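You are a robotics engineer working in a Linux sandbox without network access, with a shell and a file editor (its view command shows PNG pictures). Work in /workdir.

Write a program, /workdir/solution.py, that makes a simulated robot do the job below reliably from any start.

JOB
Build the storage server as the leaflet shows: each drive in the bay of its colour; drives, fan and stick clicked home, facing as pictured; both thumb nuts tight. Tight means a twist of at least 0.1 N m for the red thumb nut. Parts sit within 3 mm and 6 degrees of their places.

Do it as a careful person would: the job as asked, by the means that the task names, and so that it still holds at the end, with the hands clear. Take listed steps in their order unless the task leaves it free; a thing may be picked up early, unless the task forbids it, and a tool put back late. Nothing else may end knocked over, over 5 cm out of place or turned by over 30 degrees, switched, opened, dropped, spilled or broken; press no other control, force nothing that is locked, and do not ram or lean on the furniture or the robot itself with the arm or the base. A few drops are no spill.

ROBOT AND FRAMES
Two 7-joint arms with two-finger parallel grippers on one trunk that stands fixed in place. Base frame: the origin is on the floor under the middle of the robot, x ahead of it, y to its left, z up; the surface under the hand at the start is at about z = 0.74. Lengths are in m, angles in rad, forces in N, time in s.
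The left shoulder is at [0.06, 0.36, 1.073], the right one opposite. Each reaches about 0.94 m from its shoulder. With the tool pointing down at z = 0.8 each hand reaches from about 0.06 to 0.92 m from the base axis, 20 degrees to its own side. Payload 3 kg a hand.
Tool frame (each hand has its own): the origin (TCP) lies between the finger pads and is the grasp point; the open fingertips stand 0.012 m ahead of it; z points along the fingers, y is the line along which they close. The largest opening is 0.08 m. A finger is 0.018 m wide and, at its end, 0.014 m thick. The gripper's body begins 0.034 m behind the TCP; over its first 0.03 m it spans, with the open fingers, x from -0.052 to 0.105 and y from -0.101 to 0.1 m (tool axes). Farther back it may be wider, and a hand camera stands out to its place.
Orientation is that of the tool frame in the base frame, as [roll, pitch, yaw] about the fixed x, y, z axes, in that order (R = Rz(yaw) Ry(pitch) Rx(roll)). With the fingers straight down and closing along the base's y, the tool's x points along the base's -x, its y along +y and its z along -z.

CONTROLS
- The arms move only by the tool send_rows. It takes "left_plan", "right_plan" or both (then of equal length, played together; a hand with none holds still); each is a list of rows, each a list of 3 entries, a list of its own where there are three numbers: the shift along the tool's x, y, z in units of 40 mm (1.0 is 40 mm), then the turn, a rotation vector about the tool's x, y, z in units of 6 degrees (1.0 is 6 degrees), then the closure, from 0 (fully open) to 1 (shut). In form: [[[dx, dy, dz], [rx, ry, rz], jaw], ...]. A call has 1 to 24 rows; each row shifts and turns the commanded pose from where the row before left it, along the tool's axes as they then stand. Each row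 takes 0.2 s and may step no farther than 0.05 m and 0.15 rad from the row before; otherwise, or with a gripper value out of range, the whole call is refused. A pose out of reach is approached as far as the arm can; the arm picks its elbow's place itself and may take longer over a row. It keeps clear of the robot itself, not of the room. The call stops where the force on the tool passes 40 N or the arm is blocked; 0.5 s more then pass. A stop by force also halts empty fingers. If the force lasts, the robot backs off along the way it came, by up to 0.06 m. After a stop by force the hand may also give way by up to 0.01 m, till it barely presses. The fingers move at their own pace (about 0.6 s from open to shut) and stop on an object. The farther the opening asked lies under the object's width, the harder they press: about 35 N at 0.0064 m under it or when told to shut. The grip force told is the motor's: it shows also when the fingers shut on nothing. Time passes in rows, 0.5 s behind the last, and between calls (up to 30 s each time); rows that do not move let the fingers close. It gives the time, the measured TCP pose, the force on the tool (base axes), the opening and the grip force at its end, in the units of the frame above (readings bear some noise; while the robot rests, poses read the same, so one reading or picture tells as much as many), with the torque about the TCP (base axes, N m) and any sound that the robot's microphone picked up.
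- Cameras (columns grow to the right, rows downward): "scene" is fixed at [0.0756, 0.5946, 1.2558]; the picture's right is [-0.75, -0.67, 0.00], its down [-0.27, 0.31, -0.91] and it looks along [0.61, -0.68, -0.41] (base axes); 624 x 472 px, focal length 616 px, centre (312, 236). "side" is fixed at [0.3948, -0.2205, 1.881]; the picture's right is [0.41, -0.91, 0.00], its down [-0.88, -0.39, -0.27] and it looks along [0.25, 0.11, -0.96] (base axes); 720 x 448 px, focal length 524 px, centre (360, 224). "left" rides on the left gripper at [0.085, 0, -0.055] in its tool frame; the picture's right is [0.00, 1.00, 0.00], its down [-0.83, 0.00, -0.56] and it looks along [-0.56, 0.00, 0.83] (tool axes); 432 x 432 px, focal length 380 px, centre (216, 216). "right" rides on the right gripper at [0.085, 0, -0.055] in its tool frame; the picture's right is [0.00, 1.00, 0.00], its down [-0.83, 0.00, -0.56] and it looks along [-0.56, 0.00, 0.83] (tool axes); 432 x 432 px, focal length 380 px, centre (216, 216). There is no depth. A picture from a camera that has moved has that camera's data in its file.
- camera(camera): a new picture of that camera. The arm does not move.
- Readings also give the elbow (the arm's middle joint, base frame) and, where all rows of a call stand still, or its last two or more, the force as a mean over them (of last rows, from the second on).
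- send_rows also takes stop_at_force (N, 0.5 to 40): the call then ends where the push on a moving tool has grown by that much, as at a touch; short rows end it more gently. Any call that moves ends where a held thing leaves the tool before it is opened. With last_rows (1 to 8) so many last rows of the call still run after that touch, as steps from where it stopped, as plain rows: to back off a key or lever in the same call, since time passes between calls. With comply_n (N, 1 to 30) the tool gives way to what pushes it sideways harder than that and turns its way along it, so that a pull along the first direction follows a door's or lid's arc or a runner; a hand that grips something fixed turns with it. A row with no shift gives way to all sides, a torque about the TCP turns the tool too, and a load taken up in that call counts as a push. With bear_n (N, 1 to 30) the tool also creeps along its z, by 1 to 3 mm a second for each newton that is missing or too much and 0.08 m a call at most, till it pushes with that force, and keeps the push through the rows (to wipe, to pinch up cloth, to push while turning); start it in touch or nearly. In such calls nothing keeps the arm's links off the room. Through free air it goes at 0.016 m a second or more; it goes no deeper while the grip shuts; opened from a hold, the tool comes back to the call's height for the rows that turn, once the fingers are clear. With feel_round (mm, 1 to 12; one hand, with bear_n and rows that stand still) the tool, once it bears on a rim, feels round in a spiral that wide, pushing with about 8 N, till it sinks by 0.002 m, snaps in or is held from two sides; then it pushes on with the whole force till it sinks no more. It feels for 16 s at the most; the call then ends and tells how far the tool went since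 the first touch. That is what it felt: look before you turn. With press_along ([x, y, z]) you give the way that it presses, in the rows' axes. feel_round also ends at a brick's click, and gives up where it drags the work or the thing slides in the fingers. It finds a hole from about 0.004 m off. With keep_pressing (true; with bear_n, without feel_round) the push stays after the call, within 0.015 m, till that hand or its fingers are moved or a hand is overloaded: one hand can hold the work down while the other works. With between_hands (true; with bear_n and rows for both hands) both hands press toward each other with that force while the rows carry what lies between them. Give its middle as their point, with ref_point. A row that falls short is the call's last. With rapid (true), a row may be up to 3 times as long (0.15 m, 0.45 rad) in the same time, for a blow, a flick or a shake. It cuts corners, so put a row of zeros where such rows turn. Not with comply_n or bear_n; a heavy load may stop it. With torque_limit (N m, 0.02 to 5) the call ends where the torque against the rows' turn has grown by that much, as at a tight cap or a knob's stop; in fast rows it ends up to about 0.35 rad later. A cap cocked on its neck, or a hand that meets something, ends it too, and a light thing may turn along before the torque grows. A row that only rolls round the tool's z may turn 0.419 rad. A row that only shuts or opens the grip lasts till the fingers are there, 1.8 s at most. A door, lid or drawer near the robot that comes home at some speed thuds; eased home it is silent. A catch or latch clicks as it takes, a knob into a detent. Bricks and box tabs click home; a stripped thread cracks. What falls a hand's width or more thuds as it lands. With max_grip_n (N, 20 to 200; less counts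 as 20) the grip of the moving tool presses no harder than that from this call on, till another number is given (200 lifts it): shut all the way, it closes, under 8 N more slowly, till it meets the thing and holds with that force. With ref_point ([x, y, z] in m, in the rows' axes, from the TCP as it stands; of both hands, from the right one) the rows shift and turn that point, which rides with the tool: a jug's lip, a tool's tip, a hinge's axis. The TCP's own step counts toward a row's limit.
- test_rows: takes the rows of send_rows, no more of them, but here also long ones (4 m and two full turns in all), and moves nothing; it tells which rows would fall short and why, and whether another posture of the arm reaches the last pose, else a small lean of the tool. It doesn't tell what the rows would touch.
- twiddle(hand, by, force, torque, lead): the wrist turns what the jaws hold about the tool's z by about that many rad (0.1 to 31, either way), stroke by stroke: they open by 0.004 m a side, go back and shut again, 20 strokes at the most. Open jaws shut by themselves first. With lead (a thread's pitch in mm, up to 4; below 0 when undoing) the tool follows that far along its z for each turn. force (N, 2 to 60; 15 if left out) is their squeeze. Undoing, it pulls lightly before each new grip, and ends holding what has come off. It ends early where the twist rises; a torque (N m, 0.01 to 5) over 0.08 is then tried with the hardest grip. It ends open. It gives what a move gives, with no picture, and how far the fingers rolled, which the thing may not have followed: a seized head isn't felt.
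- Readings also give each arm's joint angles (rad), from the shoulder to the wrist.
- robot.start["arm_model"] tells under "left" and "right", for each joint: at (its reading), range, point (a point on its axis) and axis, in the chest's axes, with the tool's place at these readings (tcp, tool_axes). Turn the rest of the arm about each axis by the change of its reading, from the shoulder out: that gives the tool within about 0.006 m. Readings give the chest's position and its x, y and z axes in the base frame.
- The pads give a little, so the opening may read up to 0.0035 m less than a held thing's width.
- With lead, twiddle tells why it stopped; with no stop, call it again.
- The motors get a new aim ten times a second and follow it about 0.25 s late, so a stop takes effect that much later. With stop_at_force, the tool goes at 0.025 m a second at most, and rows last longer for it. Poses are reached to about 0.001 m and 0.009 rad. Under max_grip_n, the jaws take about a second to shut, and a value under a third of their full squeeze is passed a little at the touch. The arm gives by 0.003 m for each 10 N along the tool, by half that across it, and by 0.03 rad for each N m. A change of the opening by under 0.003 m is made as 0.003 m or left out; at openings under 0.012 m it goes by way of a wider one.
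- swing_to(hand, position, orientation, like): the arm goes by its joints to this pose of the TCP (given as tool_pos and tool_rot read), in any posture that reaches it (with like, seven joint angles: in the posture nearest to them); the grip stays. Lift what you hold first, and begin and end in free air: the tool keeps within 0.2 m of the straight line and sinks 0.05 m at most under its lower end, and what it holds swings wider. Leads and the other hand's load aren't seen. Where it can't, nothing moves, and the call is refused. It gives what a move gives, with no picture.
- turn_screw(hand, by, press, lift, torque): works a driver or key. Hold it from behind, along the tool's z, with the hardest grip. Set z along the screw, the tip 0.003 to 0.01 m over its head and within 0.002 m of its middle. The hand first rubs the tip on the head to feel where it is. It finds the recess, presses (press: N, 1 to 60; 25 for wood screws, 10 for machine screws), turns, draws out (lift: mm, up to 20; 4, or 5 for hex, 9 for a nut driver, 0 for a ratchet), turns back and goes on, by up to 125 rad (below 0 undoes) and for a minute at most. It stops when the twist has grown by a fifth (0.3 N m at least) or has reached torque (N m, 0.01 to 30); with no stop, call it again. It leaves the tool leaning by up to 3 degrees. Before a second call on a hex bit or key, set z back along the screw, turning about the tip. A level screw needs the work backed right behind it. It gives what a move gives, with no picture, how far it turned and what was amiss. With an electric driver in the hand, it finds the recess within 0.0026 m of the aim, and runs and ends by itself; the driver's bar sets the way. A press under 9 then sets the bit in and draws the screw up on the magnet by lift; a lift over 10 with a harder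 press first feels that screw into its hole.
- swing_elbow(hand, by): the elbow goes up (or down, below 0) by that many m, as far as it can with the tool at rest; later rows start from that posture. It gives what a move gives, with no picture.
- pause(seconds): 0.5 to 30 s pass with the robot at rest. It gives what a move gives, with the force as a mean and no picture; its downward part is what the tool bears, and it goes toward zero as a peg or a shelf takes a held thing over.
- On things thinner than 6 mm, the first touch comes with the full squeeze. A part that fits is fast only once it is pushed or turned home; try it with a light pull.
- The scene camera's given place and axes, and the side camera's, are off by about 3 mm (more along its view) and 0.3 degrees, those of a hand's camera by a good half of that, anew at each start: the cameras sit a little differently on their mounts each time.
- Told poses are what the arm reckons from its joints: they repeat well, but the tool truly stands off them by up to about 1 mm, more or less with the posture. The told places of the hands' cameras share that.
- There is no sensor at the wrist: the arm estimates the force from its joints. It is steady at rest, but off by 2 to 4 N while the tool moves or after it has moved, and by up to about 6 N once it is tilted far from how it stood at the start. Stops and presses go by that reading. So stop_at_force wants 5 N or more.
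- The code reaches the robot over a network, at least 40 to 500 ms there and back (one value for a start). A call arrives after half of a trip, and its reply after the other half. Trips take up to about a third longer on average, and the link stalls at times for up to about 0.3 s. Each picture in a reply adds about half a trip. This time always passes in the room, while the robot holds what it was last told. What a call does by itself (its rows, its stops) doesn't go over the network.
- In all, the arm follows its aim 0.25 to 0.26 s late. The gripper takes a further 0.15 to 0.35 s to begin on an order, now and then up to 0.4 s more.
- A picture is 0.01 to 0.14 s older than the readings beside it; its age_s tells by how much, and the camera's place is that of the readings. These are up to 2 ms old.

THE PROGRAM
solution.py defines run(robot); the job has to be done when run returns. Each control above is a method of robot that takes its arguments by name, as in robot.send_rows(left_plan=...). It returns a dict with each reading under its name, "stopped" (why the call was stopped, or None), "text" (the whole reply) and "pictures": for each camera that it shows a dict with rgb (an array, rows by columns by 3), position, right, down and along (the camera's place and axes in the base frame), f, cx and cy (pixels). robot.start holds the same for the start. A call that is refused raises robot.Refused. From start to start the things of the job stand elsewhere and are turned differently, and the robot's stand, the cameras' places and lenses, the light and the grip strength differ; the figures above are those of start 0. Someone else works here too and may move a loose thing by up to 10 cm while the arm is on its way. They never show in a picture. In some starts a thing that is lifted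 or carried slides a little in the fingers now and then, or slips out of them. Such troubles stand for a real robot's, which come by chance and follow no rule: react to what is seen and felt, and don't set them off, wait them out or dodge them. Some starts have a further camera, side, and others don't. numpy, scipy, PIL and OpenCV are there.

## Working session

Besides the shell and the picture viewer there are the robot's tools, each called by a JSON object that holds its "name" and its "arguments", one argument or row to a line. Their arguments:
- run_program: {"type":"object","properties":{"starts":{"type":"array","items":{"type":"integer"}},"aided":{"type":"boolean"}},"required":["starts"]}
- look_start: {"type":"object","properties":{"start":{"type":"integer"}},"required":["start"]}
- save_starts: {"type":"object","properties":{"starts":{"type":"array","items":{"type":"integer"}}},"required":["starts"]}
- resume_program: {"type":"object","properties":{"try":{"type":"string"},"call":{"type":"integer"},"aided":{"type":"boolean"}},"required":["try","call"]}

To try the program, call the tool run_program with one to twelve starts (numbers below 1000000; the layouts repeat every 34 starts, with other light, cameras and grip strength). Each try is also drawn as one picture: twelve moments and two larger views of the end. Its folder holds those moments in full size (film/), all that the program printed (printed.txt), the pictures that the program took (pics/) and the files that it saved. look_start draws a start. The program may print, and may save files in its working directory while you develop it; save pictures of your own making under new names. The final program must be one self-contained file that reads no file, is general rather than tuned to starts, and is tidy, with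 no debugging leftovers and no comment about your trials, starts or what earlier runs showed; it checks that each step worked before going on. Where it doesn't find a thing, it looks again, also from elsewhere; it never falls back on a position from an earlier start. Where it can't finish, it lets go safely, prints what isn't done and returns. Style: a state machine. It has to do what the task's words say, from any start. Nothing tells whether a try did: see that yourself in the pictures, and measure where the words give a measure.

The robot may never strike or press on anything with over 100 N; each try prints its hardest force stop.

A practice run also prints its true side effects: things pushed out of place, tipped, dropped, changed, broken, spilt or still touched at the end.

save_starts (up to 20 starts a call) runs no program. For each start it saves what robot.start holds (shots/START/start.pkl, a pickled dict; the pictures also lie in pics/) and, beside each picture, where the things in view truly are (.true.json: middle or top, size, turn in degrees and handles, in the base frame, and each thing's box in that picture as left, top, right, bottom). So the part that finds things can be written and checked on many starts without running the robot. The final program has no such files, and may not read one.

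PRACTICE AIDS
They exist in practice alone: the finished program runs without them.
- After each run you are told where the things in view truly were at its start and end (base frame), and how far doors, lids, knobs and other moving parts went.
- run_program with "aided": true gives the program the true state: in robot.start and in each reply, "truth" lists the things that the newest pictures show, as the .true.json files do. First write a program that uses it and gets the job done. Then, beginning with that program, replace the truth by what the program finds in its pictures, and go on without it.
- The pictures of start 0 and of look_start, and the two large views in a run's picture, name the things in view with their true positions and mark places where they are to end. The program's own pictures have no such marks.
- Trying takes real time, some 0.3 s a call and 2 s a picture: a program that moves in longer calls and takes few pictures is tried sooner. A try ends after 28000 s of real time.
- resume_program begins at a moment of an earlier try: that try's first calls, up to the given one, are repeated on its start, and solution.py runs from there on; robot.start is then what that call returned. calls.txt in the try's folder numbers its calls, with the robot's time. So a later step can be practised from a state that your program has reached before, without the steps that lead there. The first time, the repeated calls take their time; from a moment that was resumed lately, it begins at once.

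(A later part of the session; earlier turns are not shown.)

```bash
cd /workdir && ls && wc -l src/*.py && cat src/g_job.py
```

```text
L.sh
base.py
crp.py
dev.py
dev_shape.py
drops.py
ed.py
ex1.py
ex2.py
ex3.py
ex4.py
ex5.py
ex6.py
ex7.py
h1.py
h2.py
h3.py
h4.py
h5.py
h6.py
held.py
hv.py
lay.py
lg.sh
meas.py
mk.py
mont.py
nutv.py
ov.py
pics
pk.py
rs.py
runs
shots
slides.py
slips.py
solution.py
src
src_v33
src_v38
src_v39
start0
sv.py
t1.py
t10.py
t11.py
t12.py
t13.py
t14.py
t15.py
t16.py
t17.py
t18.py
t19.py
t2.py
t20.py
t21.py
t22.py
t23.py
t24.py
t25.py
t26.py
t27.py
t28.py
t29.py
t3.py
t30.py
t31.py
t32.py
t33.py
t34.py
t35.py
t36.py
t37.py
t38.py
t39.py
t4.py
t40.py
t41.py
t42.py
t43.py
t44.py
t45.py
t46.py
t47.py
t5.py
t50.py
t51.py
t52.py
t53.py
t54.py
t55.py
t56.py
t57.py
t58.py
t59.py
t6.py
t60.py
t61.py
t62.py
t63.py
t64.py
t65.py
t66.py
t67.py
t68.py
t69.py
t7.py
t8.py
t9.py
tg.py
tmp
tp.sh
tplan.py
tr.py
   149 src/a_geom.py
   216 src/b_arm.py
   431 src/c_see.py
   189 src/d_shapes.py
   346 src/e_world.py
   389 src/f_plan.py
   575 src/g_job.py
    92 src/z_dev.py
  2387 total


# ---------------------------------------------------------------- the job

class State(enum.Enum):
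    (SURVEY, CHOOSE, SLIDE, DRAG, PICK, HAND_OVER, CARRY, SET_DOWN, INSERT, REGRIP,
     PRESS, TAMP, SCREW, CHECK, RECOVER, FINISH, DONE) = range(17)


class Step:
    """A place in the chassis, the things that may go there, and how they are made fast.

    The hand lets go short of the place where it would touch a neighbour. Over that goal lies the mouth of a slot
    that the thing is tucked into, and the thing may stand proud by so much before it is made fast. Where the lid
    would hide the place from the hand's camera, the hand first stops at a lookout. All are in mm."""

    def __init__(self, things, position, fastening, proud, any_way=False, short=0.0, mouth=0.0, lookout=(0, 0, 0)):
        self.things, self.seat, self.fastening, self.any_way = things, shift(*np.multiply(position, MM)), fastening, any_way
        self.proud, self.short, self.mouth, self.lookout = proud * MM, short * MM, mouth * MM, np.multiply(lookout, MM)
        self.felt, self.done, self.misses, self.pushes = False, False, 0, 0

    def fits(self, grip):
        """A nut is screwed on with the hand along its axis."""
        return self.fastening is not State.SCREW or grip.straight


def leaflet_steps(world):
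    lid_top = POST_TOP + LID_THICKNESS
    return [*(Step([drive], (x, 0, DECK), State.PRESS, 18) for drive, x in zip(world.drives, BAYS.values())),
            Step([world.fan], (FAN_X, 0, DECK), State.PRESS, 0, short=12, mouth=4),
            Step([world.filter], (FILTER_X, 0, DECK), State.TAMP, 12, mouth=18),
            *(Step(world.panels, (0, y, DECK), State.TAMP, 10, mouth=16) for y in (GROOVE_Y, -GROOVE_Y)),
            Step([world.lid], (0, 0, POST_TOP), None, 3, any_way=True),
            *(Step(world.nuts, (x, 0, lid_top), State.SCREW, 6.6, any_way=True) for x in (POST_X, -POST_X)),
            Step([world.stick], (*PORT, DECK), State.PRESS, 5, lookout=(0, -14, 42))]


def station(x, y, lean, yaw=0):
    """The tool's pose from which its camera looks down on the bench."""
    return shift(x, y, BENCH_Z + 0.56) @ turn(z=yaw * DEG) @ turn(y=-lean * DEG) @ frame(rotation=[[0, -1, 0], [-1, 0, 0], [0, 0, -1]]) @ inverse(CAMERA)


STATIONS = [[station(0.57, 0.3, 10), station(0.57, 0.04, 10), station(0.57, -0.2, 10), station(0.6, -0.42, 10, -15)],
            [station(0.78, -0.48, 0, -15), station(0.78, -0.25, 0), station(0.78, 0.0, 0), station(0.78, 0.27, 0)]]
NUT_PITCH = 0.8
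TWISTS = ((15, 0.2), (15, 0.2), (40, 0.2), (40, 0.18), (40, 0.16), (40, 0.14), (40, 0.14))
PATIENCE = 80
REPEAT_COST = 0.4


def moved(before, after):
    distance, angle = apart(before, after)
    return distance > 12 * MM or angle > 12 * DEG


class Build:
    """The state machine. Each state's method does its part and returns the next state."""

    def __init__(self, robot):
        self.link = Link(robot)
        self.world = World(self.link)
        self.planner = Planner(self.world)
        self.steps = leaflet_steps(self.world)
        self.step = self.thing = self.plan = self.tool = None
        self.aligned = self.unsure = False
        self.keep_out = Boxes()
        self.effort = self.surveys = 0

    def run(self):
        state = State.SURVEY
        while state is not State.DONE:
            self.effort += 1
            if self.effort > 2 * PATIENCE:
                state = State.FINISH
            try:
                state = getattr(self, state.name.lower())()
            except Trouble as trouble:
                print(f"{state.name}: {trouble}")
                self.effort += 5
                state = State.RECOVER

    # ------------------------------------------------------------ moves

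    def travel(self, arm, goal):
        if arm.wandered > (1.2 if self.world.load(arm) else 0.6):
            self.park(arm)
        self.go(arm, goal)

    def go(self, arm, goal):
        if sum(apart(arm.pose, goal)) > 5 * MM:
            arm.way_out = UP
            poses = self.planner.route(arm, goal)
            stopped = arm.follow(poses) if poses else "no free way"
            if stopped or moved(arm.pose, goal):
                raise Trouble(f"the {arm.side} hand did not arrive: {stopped}")

    def skim(self, thing, goal):
        """Carries the thing close over the others until the tool is over the goal, if there is such a way. Returns whether it did."""
        arm = thing.carrier
        route = self.planner.low_route(thing, held(thing), arm.pose, goal)
        ways = ([raised(pose, extra) for pose in route.poses] for extra in (0, 0.015, 0.04))
        poses = next((way for way in ways if self.planner.room(arm, way) > 2 * MM), None)
        if not poses:
            return False
        poses, arm.way_out = [arm.pose, *arm.chain.between(arm.pose, poses[0], 0.012), *poses[1:]], UP
        summit = len(poses) - int(np.argmax([round(pose[2, 3], 4) for pose in poses[::-1]]))
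        stopped = arm.follow(poses[1:summit]) or arm.follow(poses[summit:], stop_at_force=12)
        self.feel_load(arm)
        if stopped:
            raise Trouble(f"the {arm.side} hand did not get through: {stopped}")
        return True

    def park(self, arm):
        goal = shift(0.45, -0.5 * arm.chain.sign, BENCH_Z + 0.38) @ DOWN
        if moved(arm.pose, goal):
            self.go(arm, goal)
        if arm.wandered > 0.3:
            arm.straighten()

    def rise(self, arm):
        """Lifts the hand over the things the way it came, gently at first."""
        height = above(arm.pose, self.planner.riding(arm))[2, 3] - arm.pose[2, 3]
        if height > 5 * MM:
            clear, top = (raised(arm.pose, by, arm.way_out) for by in (min(0.04, height), height))
            stopped = arm.follow(arm.chain.between(arm.pose, clear, 0.006) + arm.chain.between(clear, top, 0.02))
            self.feel_load(arm)
            if stopped and stopped != OUT_OF_REACH:
                raise Trouble(f"the {arm.side} hand could not rise: {stopped}")

    def descend(self, arm, goal, force=8, step=0.012, up=UP):
        """Goes over the goal and down to it, stopping at a touch. Returns the height that is left."""
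        over, arm.way_out = raised(goal, arm.pose[2, 3] - goal[2, 3], up), up
        arm.follow(arm.chain.between(arm.pose, over, 0.012) + [over] + arm.chain.between(over, goal, step), stop_at_force=force)
        self.feel_load(arm)
        return arm.pose[2, 3] - goal[2, 3]

    def come_down(self, arm, goal, force=8, up=UP):
        if self.descend(arm, goal, force, up=up) > 3 * MM:
            raise Trouble(f"the {arm.side} hand met something on its way down")

    def feel_load(self, arm):
        load = self.world.load(arm)
        if load and arm.empty:
            raise Trouble(f"the {load.name} slipped out")

    def reach_for(self, thing, arm, grip):
        """Brings the open hand down round the thing and shuts it. Returns False if the thing had moved."""
        world, planned = self.world, thing.pose
        grip.cost += REPEAT_COST
        self.park(world.other(arm))
        obstacles = world.solids(thing, world.bench, world.rack)
        openings = [min(grip.width + spare * MM, FULL_OPENING) for spare in (20, 12)]
        arm.opening = next((opening for opening in openings if opening > grip.release and not grip.roll
                            and arm.hand(opening).at(planned @ grip.approach).gap(obstacles) > 4 * MM), grip.release)
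        self.travel(arm, above(planned @ grip.approach, arm.hand()))
        for lift in (0.04, 0.0):
            view = world.picture(arm)
            if view.frames(view.project((thing.pose @ grip.pose)[:3, 3])[0], 30):
                if not world.locate(thing, [view]) or moved(planned, thing.pose):
                    self.rise(arm)
                    return False
            if grip.snug and not lift:
                self.straddle(thing, arm, thing.pose @ grip.pose)
            else:
                up = grip.way_out(thing.pose)
                self.come_down(arm, shift(*lift * up) @ thing.pose @ grip.approach, 10, up)
        self.take(thing, arm, grip)
        return True

    def straddle(self, thing, arm, tool):
        """Gets the jaws round a thing as wide as their opening.

        With the hand rolled a little, one finger feels the thing's top. The other, beside it, shoves it into line."""
        up = max(np.r_[thing.pose[:3, :3].T, -thing.pose[:3, :3].T], key=lambda axis: axis[2])
        obstacles = self.world.solids(thing, self.world.bench)
        side = max((1, -1), key=lambda side: thing.solid.at(shift(*0.004 * up - 0.012 * side * tool[:3, 1])).gap(obstacles))
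        across = side * tool[:3, 1]
        tip = min(place(tool, [(x, side * FULL_OPENING / 2, FINGERTIP) for x in (-9 * MM, 9 * MM)]), key=lambda point: point @ up)
        depth = ((thing.solid.corners() - tip) @ up).max() / MM

        def pose(out, under, roll=1.5):
            return shift(*tip + (out * across + (depth - under) * up) * MM) @ turn(*roll * DEG * np.cross(up, across)) @ shift(*-tip) @ tool

        def under():
            return depth - (place(arm.pose @ inverse(tool), tip) - tip) @ up / MM

        self.come_down(arm, pose(2.5, -4))
        self.descend(arm, pose(2.5, 7), 5, 1 * MM)
        touch = under()
        for start, end in ((2.5, -4), (-4, -6), (-6, -8), (-8, -10)):
            arm.creep([pose(start, touch - 1), pose(end, touch - 1), pose(end - 0.5, touch + 1), pose(end - 0.5, depth, 0)], 34)
            if under() > touch + min(4, 0.45 * depth):
                break

    def tuck(self, thing, goal, step):
        """Lowers a long thing into its slot. One corner goes in first and finds the slot's end, then the rest swings down.

        Of a panel it is the corner under the hand, whose place is known best."""
        arm, tool, mouth = thing.carrier, inverse(thing.local), step.mouth
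        half = thing.shape.solid.half[0] * [1, 1, 0]
        corner = np.sign(tool[:3, 3]) * half * (half == half.max()) * (1 if thing in self.world.panels else -1)
        along, across = unit(corner), unit(np.cross(UP, corner))

        def pose(inside, height, aside=0, tilt=8.3 * DEG):
            return goal @ shift(*corner + (aside * across - inside * along) * MM + height * UP) @ turn(*tilt * across) @ shift(*-corner) @ tool

        slack = 1.5 * (step.misses % 3)
        sway, beyond = 0.012 * half.max() / MM + slack / 3, 0.7 + 0.013 * half.max() / MM + slack
        path = [pose(4 + slack, mouth + under * MM, side * sway) for under, side in ((3, 0), (0, 0), (-1.5, 1), (-3, -1), (-5, 1), (-9, 0))]
        arm.creep(path + [pose(-beyond, mouth - 9 * MM), pose(-beyond, max(mouth - 12 * MM, 0), tilt=0)], 20)

    def take(self, thing, arm, grip):
        arm.set_opening(max(grip.width - 8 * MM, 0))
        if not -min(4 * MM, 0.6 * grip.width) < arm.gap - grip.width < 2.5 * MM + 0.012 * abs(grip.roll):
            arm.set_opening(min(max(arm.gap, grip.width) + 10 * MM, FULL_OPENING))
            raise Trouble(f"the {arm.side} hand missed the {thing.name}")
        arm.width = grip.width
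        miss = (inverse(arm.pose) @ thing.pose @ grip.approach)[:3, 3] * [1, 0, 1]
        askew = thing.fallen and not thing.poise and not square(thing.pose)
        thing.play = np.array([2.5 * MM, 2 * MM, 3 * DEG] if askew else [1.2 * MM, 0.1 * MM, 0.4 * DEG + min(thing.shape.lean, DEG)])
        thing.carrier, thing.local = arm, shift(*miss) @ inverse(grip.pose)

    def let_go(self, arm):
        thing = self.world.load(arm)
        thing.put(thing.pose)
        arm.set_opening(loose(arm.width))

    def over_top(self, thing, arm, grip, height):
        """Brings the shut fingertips this high over the thing's top."""
        self.park(self.world.other(arm))
        arm.opening = 0.0
        self.travel(arm, above(thing.pose @ grip.pose, arm.hand()))
        self.descend(arm, raised(thing.pose @ grip.pose, height), up=grip.way_out(thing.pose))

    def over_seated(self, thing):
        """Gets ready to press on a thing in the chassis. Returns the arm and its pose in touch with the seated thing."""
        self.step.pushes += 1
        holds = self.planner.holds(thing, raised(thing.pose, 2 * MM), self.planner.every_hold(thing.presses))
        if not holds:
            raise Trouble(f"no way to press the {thing.name}")
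        _, arm, grip = holds[0]
        self.over_top(thing, arm, grip, self.step.short + 6 * MM)
        return arm, thing.pose @ grip.pose

    def find_chassis(self, views):
        """Measures the chassis anew. If its edges are in sight but not where they were, it has to be looked for."""
        self.unsure = 0 < self.world.refine(self.world.chassis, views) <= FAIR_SHARE
        if self.unsure:
            raise Trouble("the chassis has moved")

    def seat(self, thing):
        """Takes the thing to be in the place of this step, whichever way round it was put there."""
        seats = [self.world.chassis.pose @ self.step.seat @ spin for spin in thing.alike]
        thing.put(min(seats, key=lambda seat: sum(apart(seat, thing.pose))), self.world.chassis)

    def arrange(self, thing, step):
        """Plans how the thing gets to the step's place or, with no step, out of the way. Returns the state that begins it."""
        planner, arm = self.planner, thing.carrier
        self.thing, self.step = thing, step
        goals = []
        if step:
            spins = thing.alike if step.any_way or thing.fallen and thing is self.world.stick else thing.alike[:1]
            goals = [raised(self.world.chassis.pose @ step.seat @ spin, step.short) for spin in spins]

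        def carry(starts):
            return planner.carry(thing, starts, goals, step and step.fits, self.keep_out)

        self.plan = carry([held(thing)] if arm else planner.grasps(thing))
        if self.plan:
            return State.PICK if not arm else State.HAND_OVER if self.plan.second else State.CARRY
        if arm:
            return self.put_back(thing)
        self.plan = planner.haul(thing, carry)
        return State.DRAG

    def put_back(self, thing):
        """A held thing that can't go on returns to where it was taken, to be taken another way."""
        self.effort += 5
        self.plan = self.planner.direct(thing, [held(thing)], [thing.origin])
        if not self.plan:
            raise Trouble(f"no way to move the {thing.name}")
        return State.CARRY

    # ------------------------------------------------------------ states

    def survey(self):
        """Looks over the bench, and again from other places while something is missing."""
        world, views = self.world, []
        aside = (0, 0.05, -0.05)[self.surveys % 3]
        self.surveys += 1
        for stations in STATIONS:
            for pose in stations:
                arm = world.arms[int(pose[1, 3] < -0.1)]
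                if not world.load(arm):
                    self.park(world.other(arm))
                    arm.opening = 0.05 if arm.camera_offset is None else FULL_OPENING
                    self.travel(arm, shift(0, aside, -abs(aside)) @ pose)
                    views.append(world.picture(arm))
            world.chassis.lost, self.unsure = world.chassis.lost or self.unsure, False
            missing = [thing.name for thing in world.things if thing.lost and not world.locate(thing, views)]
            if not missing:
                return State.CHOOSE
        raise Trouble(f"not found: {', '.join(missing)}")

    def choose(self):
        """Decides what is to be moved next."""
        world, planner = self.world, self.planner
        if any(map(world.load, world.arms)):
            if self.effort > PATIENCE:
                return self.put_back(self.thing)
            return State.SURVEY if self.unsure else self.arrange(self.thing, self.step)
        if self.effort > PATIENCE:
            return State.FINISH
        if self.unsure or any(thing.lost for thing in world.things):
            return State.SURVEY
        distance, angle = apart(world.chassis.pose, planner.stand())
        if not self.aligned and distance < 15 * MM and angle < 5 * DEG:
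            self.aligned, self.effort = True, 0
        if not self.aligned:
            self.plan, blockers, swept = planner.slide_path()
            self.keep_out = Boxes.joined([SERVER.at(planner.stand()), swept])
            return self.arrange(blockers[0], None) if blockers else State.SLIDE
        self.keep_out = SERVER.at(world.chassis.pose)
        for nut in () if world.lid.carrier else planner.stranded(self.keep_out):
            with contextlib.suppress(Trouble):
                return self.arrange(nut, None)
        steps = [step for step in self.steps if not step.done]
        if not steps:
            return State.FINISH
        for step in sorted((step for step in steps if step.things[0] in world.drives), key=lambda step: not step.things[0].fallen):
            with contextlib.suppress(Trouble):
                return self.arrange(step.things[0], step)
        step = steps[0]
        seat = world.chassis.pose @ step.seat
        return self.arrange(min((thing for thing in step.things if thing.carrier is None), key=lambda thing: apart(thing.pose, seat)[0]), step)

    def drag(self):
        """Slides a thing that can't be gripped where it lies to a better place, under the shut fingertips."""
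        (_, arm, grip), way = self.plan
        self.effort += 8
        self.over_top(self.thing, arm, grip, 6 * MM)
        arm.creep([raised(arm.pose, -0.014)], 6)
        pressing = raised(arm.pose, -3 * MM)
        arm.follow([pressing, *arm.chain.between(pressing, shift(*way) @ pressing, 5 * MM)], stop_at_force=25)
        self.thing.put(shift(*(arm.pose - pressing)[:2, 3]) @ self.thing.pose)
        self.rise(arm)
        self.world.locate(self.thing, [self.world.picture(arm)])
        return State.CHOOSE

    def slide(self):
        """Slides the chassis toward its stand, holding it by a bay and taking some of its weight."""
        chassis = self.world.chassis
        (_, arm, grip), poses = self.planner.slide_hold(self.plan)
        if self.reach_for(chassis, arm, grip):
            steps = [inverse(a @ grip.pose) @ b @ grip.pose for a, b in zip(poses, poses[1:])]
            stopped = arm.follow(list(itertools.accumulate(steps, np.matmul, initial=raised(arm.pose, 4 * MM))))
            self.let_go(arm)
            self.rise(arm)
            self.world.locate(chassis, [self.world.picture(arm)])
            if stopped:
                raise Trouble(f"the chassis stuck: {stopped}")
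        return State.CHOOSE

    def pick(self):
        """Takes the thing and tries it with a light pull. One that holds fast in its place has clicked or is on its thread."""
        thing, step, (_, arm, grip) = self.thing, self.step, self.plan.first
        if not self.reach_for(thing, arm, grip):
            return State.CHOOSE
        thing.origin, start = thing.pose, arm.pose
        in_place = step and step.fastening in (State.PRESS, State.SCREW) and apart(thing.pose, self.world.chassis.pose @ step.seat)[0] < 6 * MM
        arm.way_out = arm.way_out if grip.along_fingers else UP
        fast = arm.creep([raised(start, LIFT, arm.way_out)], 9 if in_place else 25)
        self.feel_load(arm)
        if thing.fallen and thing in self.world.panels:
            return self.missed()
        if not fast:
            return State.HAND_OVER if self.plan.second else State.CARRY
        self.descend(arm, start)
        if in_place and step.fastening is State.SCREW:
            return State.SCREW
        self.let_go(arm)
        self.rise(arm)
        if not in_place:
            raise Trouble(f"the {thing.name} is stuck")
        step.felt = True
        self.seat(thing)
        return State.CHECK

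    def hand_over(self):
        world, thing = self.world, self.thing
        giver, (_, taker, grip) = thing.carrier, self.plan.second
        self.rise(giver)
        self.travel(giver, self.plan.meeting @ inverse(thing.local))
        world.gauge(thing, [world.picture(giver)])
        taker.opening = min(grip.width + 12 * MM, FULL_OPENING)
        self.travel(taker, thing.pose @ grip.pose @ shift(z=-0.06))
        view = world.picture(taker)
        seen, _ = fit(thing.shape, thing.pose, [view], Boxes(), thing.shape.middle(thing.pose), [2 * MM] * 3 + [1 * DEG] * 3)
        if taker.follow(taker.chain.between(taker.pose, seen @ grip.pose @ shift(z=-0.04), 0.012)
                        + [seen @ grip.pose @ shift(z=z) for z in np.linspace(-0.04, 0, 5)], stop_at_force=8):
            raise Trouble("the hands met at the handover")
        thing.put(seen, giver)
        self.take(thing, taker, grip)
        giver.set_opening(loose(giver.width))
        giver.follow([giver.pose @ shift(z=-back) for back in np.r_[np.arange(0.003, 0.025, 0.003), 0.04, 0.06, 0.08]])
        self.feel_load(taker)
        world.gauge(thing, [world.picture(taker)])
        self.park(giver)
        return State.CHOOSE

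    def carry(self):
        """Brings the thing just over its goal and measures both. Panels, whose tilt in the fingers can't be seen, go high."""
        world, thing, step = self.world, self.thing, self.plan.final and self.step
        arm, chassis, goal = thing.carrier, world.chassis, self.plan.goal
        seat, planned, entry = inverse(chassis.pose) @ goal, goal @ inverse(thing.local), self.planner.entry(thing, goal)
        self.park(world.other(arm))
        lookout = chassis.pose[:3, :3] @ step.lookout if step else np.zeros(3)
        if thing in world.panels or not self.skim(thing, shift(*lookout) @ raised(planned, entry)):
            self.rise(arm)
            over = above(shift(*lookout) @ planned, self.planner.riding(arm))
            if not self.planner.route(arm, over):
                return self.put_back(thing)
            self.travel(arm, over)
        for near in (False,) if lookout.any() else (False, True):
            views = [world.picture(arm)]
            self.feel_load(arm)
            world.gauge(thing, views)
            if step and thing is not world.lid:
                self.find_chassis(views)
                goal = chassis.pose @ seat
            self.tool = goal @ inverse(thing.local)
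            if moved(planned, self.tool):
                self.rise(arm)
                return State.CHOOSE
            if not near and self.descend(arm, raised(self.tool, entry)) > 3 * MM:
                return self.missed()
        return State.INSERT if step else State.SET_DOWN

    def missed(self):
        """The held thing met something too early."""
        if self.step:
            self.step.misses += 1
            if self.thing in self.world.panels:
                return State.REGRIP
        raise Trouble(f"the {self.thing.name} did not reach its place")

    def set_down(self):
        arm = self.thing.carrier
        self.descend(arm, raised(self.tool, -3 * MM), 9, 2 * MM)
        self.let_go(arm)
        self.rise(arm)
        self.world.locate(self.thing, [self.world.picture(arm)])
        return State.CHOOSE

    def insert(self):
        """Lowers the thing into its place, feeling for the opening if it has to."""
        thing, step, arm, tool = self.thing, self.step, self.thing.carrier, self.tool
        self.link.clicked, step.pushes = False, 0
        if step.mouth:
            self.tuck(thing, tool @ thing.local, step)
        left = self.descend(arm, raised(tool, -3 * MM), 9, 2 * MM) - 3 * MM
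        if left > step.proud and not step.mouth:
            arm.send([np.eye(4)] * 2, bear_n=8, feel_round=5, press_along=(-UP @ arm.pose[:3, :3]).tolist())
            self.feel_load(arm)
            left = arm.pose[2, 3] - tool[2, 3]
        pushed = step.fastening is State.PRESS and not step.short and not self.link.clicked
        if left > step.proud or pushed and left < MM:
            return self.missed()
        if step.fastening is State.SCREW:
            return State.SCREW
        if pushed:
            self.descend(arm, raised(tool, -10 * MM), 34, 1 * MM)
        step.felt = step.fastening is State.PRESS and self.link.clicked
        self.let_go(arm)
        self.seat(thing)
        self.rise(arm)
        return step.fastening if step.fastening and not step.felt else State.CHECK

    def regrip(self):
        """Stands a panel, which may have slid in the fingers unseen, on the deck beside its groove and takes it anew."""
        thing, arm = self.thing, self.thing.carrier
        grip = min(thing.grips, key=lambda grip: sum(apart(grip.pose, inverse(thing.local))))
        self.effort += 5
        self.rise(arm)
        stand = self.plan.goal @ shift(y=9 * MM * np.sign(self.step.seat[1, 3]))
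        self.descend(arm, raised(stand @ grip.pose, 0.03))
        self.descend(arm, raised(stand @ grip.pose, -4 * MM), 14, 2 * MM)
        self.let_go(arm)
        thing.put(stand)
        self.descend(arm, stand @ grip.pose)
        self.take(thing, arm, grip)
        self.rise(arm)
        return State.CHOOSE

    def press(self):
        """Presses the thing down with the shut fingertips, ever more firmly, until it snaps home."""
        arm, goal = self.over_seated(self.thing)
        for force, pace in ((34, 1 * MM), (40, 2 * MM)):
            if not self.link.clicked:
                self.descend(arm, raised(goal, -16 * MM), force, pace)
        self.step.felt = self.link.clicked
        self.rise(arm)
        return State.CHECK

    def tamp(self):
        """Presses lightly on the thing's top and feels that it is where it should be."""
        arm, goal = self.over_seated(self.thing)
        self.step.felt = abs(self.descend(arm, raised(goal, -6 * MM), 14, 1.5 * MM) - 6 * MM) < 2.5 * MM
        self.rise(arm)
        return State.CHECK

    def screw(self):
        """Runs the nut down its stud until the twist rises."""
        arm = self.thing.carrier
        self.seat(self.thing)
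        arm.exact, arm.opening = None, 0.03
        for squeeze, torque in TWISTS:
            why = self.link.call("twiddle", hand=arm.side, by=20, force=squeeze, torque=torque, lead=NUT_PITCH)["text"].partition("stopped:")[2]
            if why:
                break
        self.step.felt = "torque asked" in why
        self.rise(arm)
        return State.CHECK

    def check(self):
        """The step is done if the thing was felt to go home and isn't seen elsewhere. Else it is pressed again, or counts as loose."""
        world, thing, step = self.world, self.thing, self.step
        arm = min(world.arms, key=lambda arm: apart(arm.pose, thing.pose)[0])
        views = [world.picture(arm)]
        if step.fastening:
            world.refine(world.chassis, views)
        seat = thing.pose
        thing.fallen, thing.origin = bool(step.fastening) and not step.felt, seat
        seen = thing not in world.panels and world.locate(thing, views)
        step.felt |= seen and not step.fastening
        in_place = not seen or apart(seat, thing.pose)[0] < step.short + 9 * MM and thing.pose[2, 2] > np.cos(7 * DEG)
        if in_place and (step.felt or step.fastening in (State.PRESS, State.TAMP) and step.pushes < 2):
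            thing.put(seat, world.chassis)
            if not step.felt:
                return step.fastening
            if thing is world.lid:
                world.merge_lid()
            step.done, self.effort = True, 0
            return State.CHOOSE
        thing.carrier, thing.local, step.felt = None, thing.pose, False
        raise Trouble(f"the {thing.name} is not home")

    def recover(self):
        """Frees the hands. A thing that slipped out has to be found again."""
        world = self.world
        for arm in world.arms:
            load = world.load(arm)
            if load and (arm.empty or load is world.chassis):
                self.let_go(arm)
                load.lost, load.fallen = True, load is not world.chassis
                load.seat = self.step and self.step.seat
            self.rise(arm)
        return State.CHECK if self.step and not self.step.done and self.thing.carrier is world.chassis else State.CHOOSE

    def finish(self):
        """Sets down whatever is still held, clears the hands and tells what is left undone."""
        for arm in self.world.arms:
            with contextlib.suppress(Trouble):
                if self.world.load(arm):
                    self.descend(arm, raised(arm.pose, BENCH_Z - lowest(self.planner.riding(arm).at(arm.pose))))
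                    self.let_go(arm)
                self.rise(arm)
                self.park(arm)
        undone = [step.things[0].name for step in self.steps if not step.done]
        print(f"Not done: {', '.join(undone)}" if undone else "The server is built.")
        return State.DONE


def run(robot):
    Build(robot).run()
```

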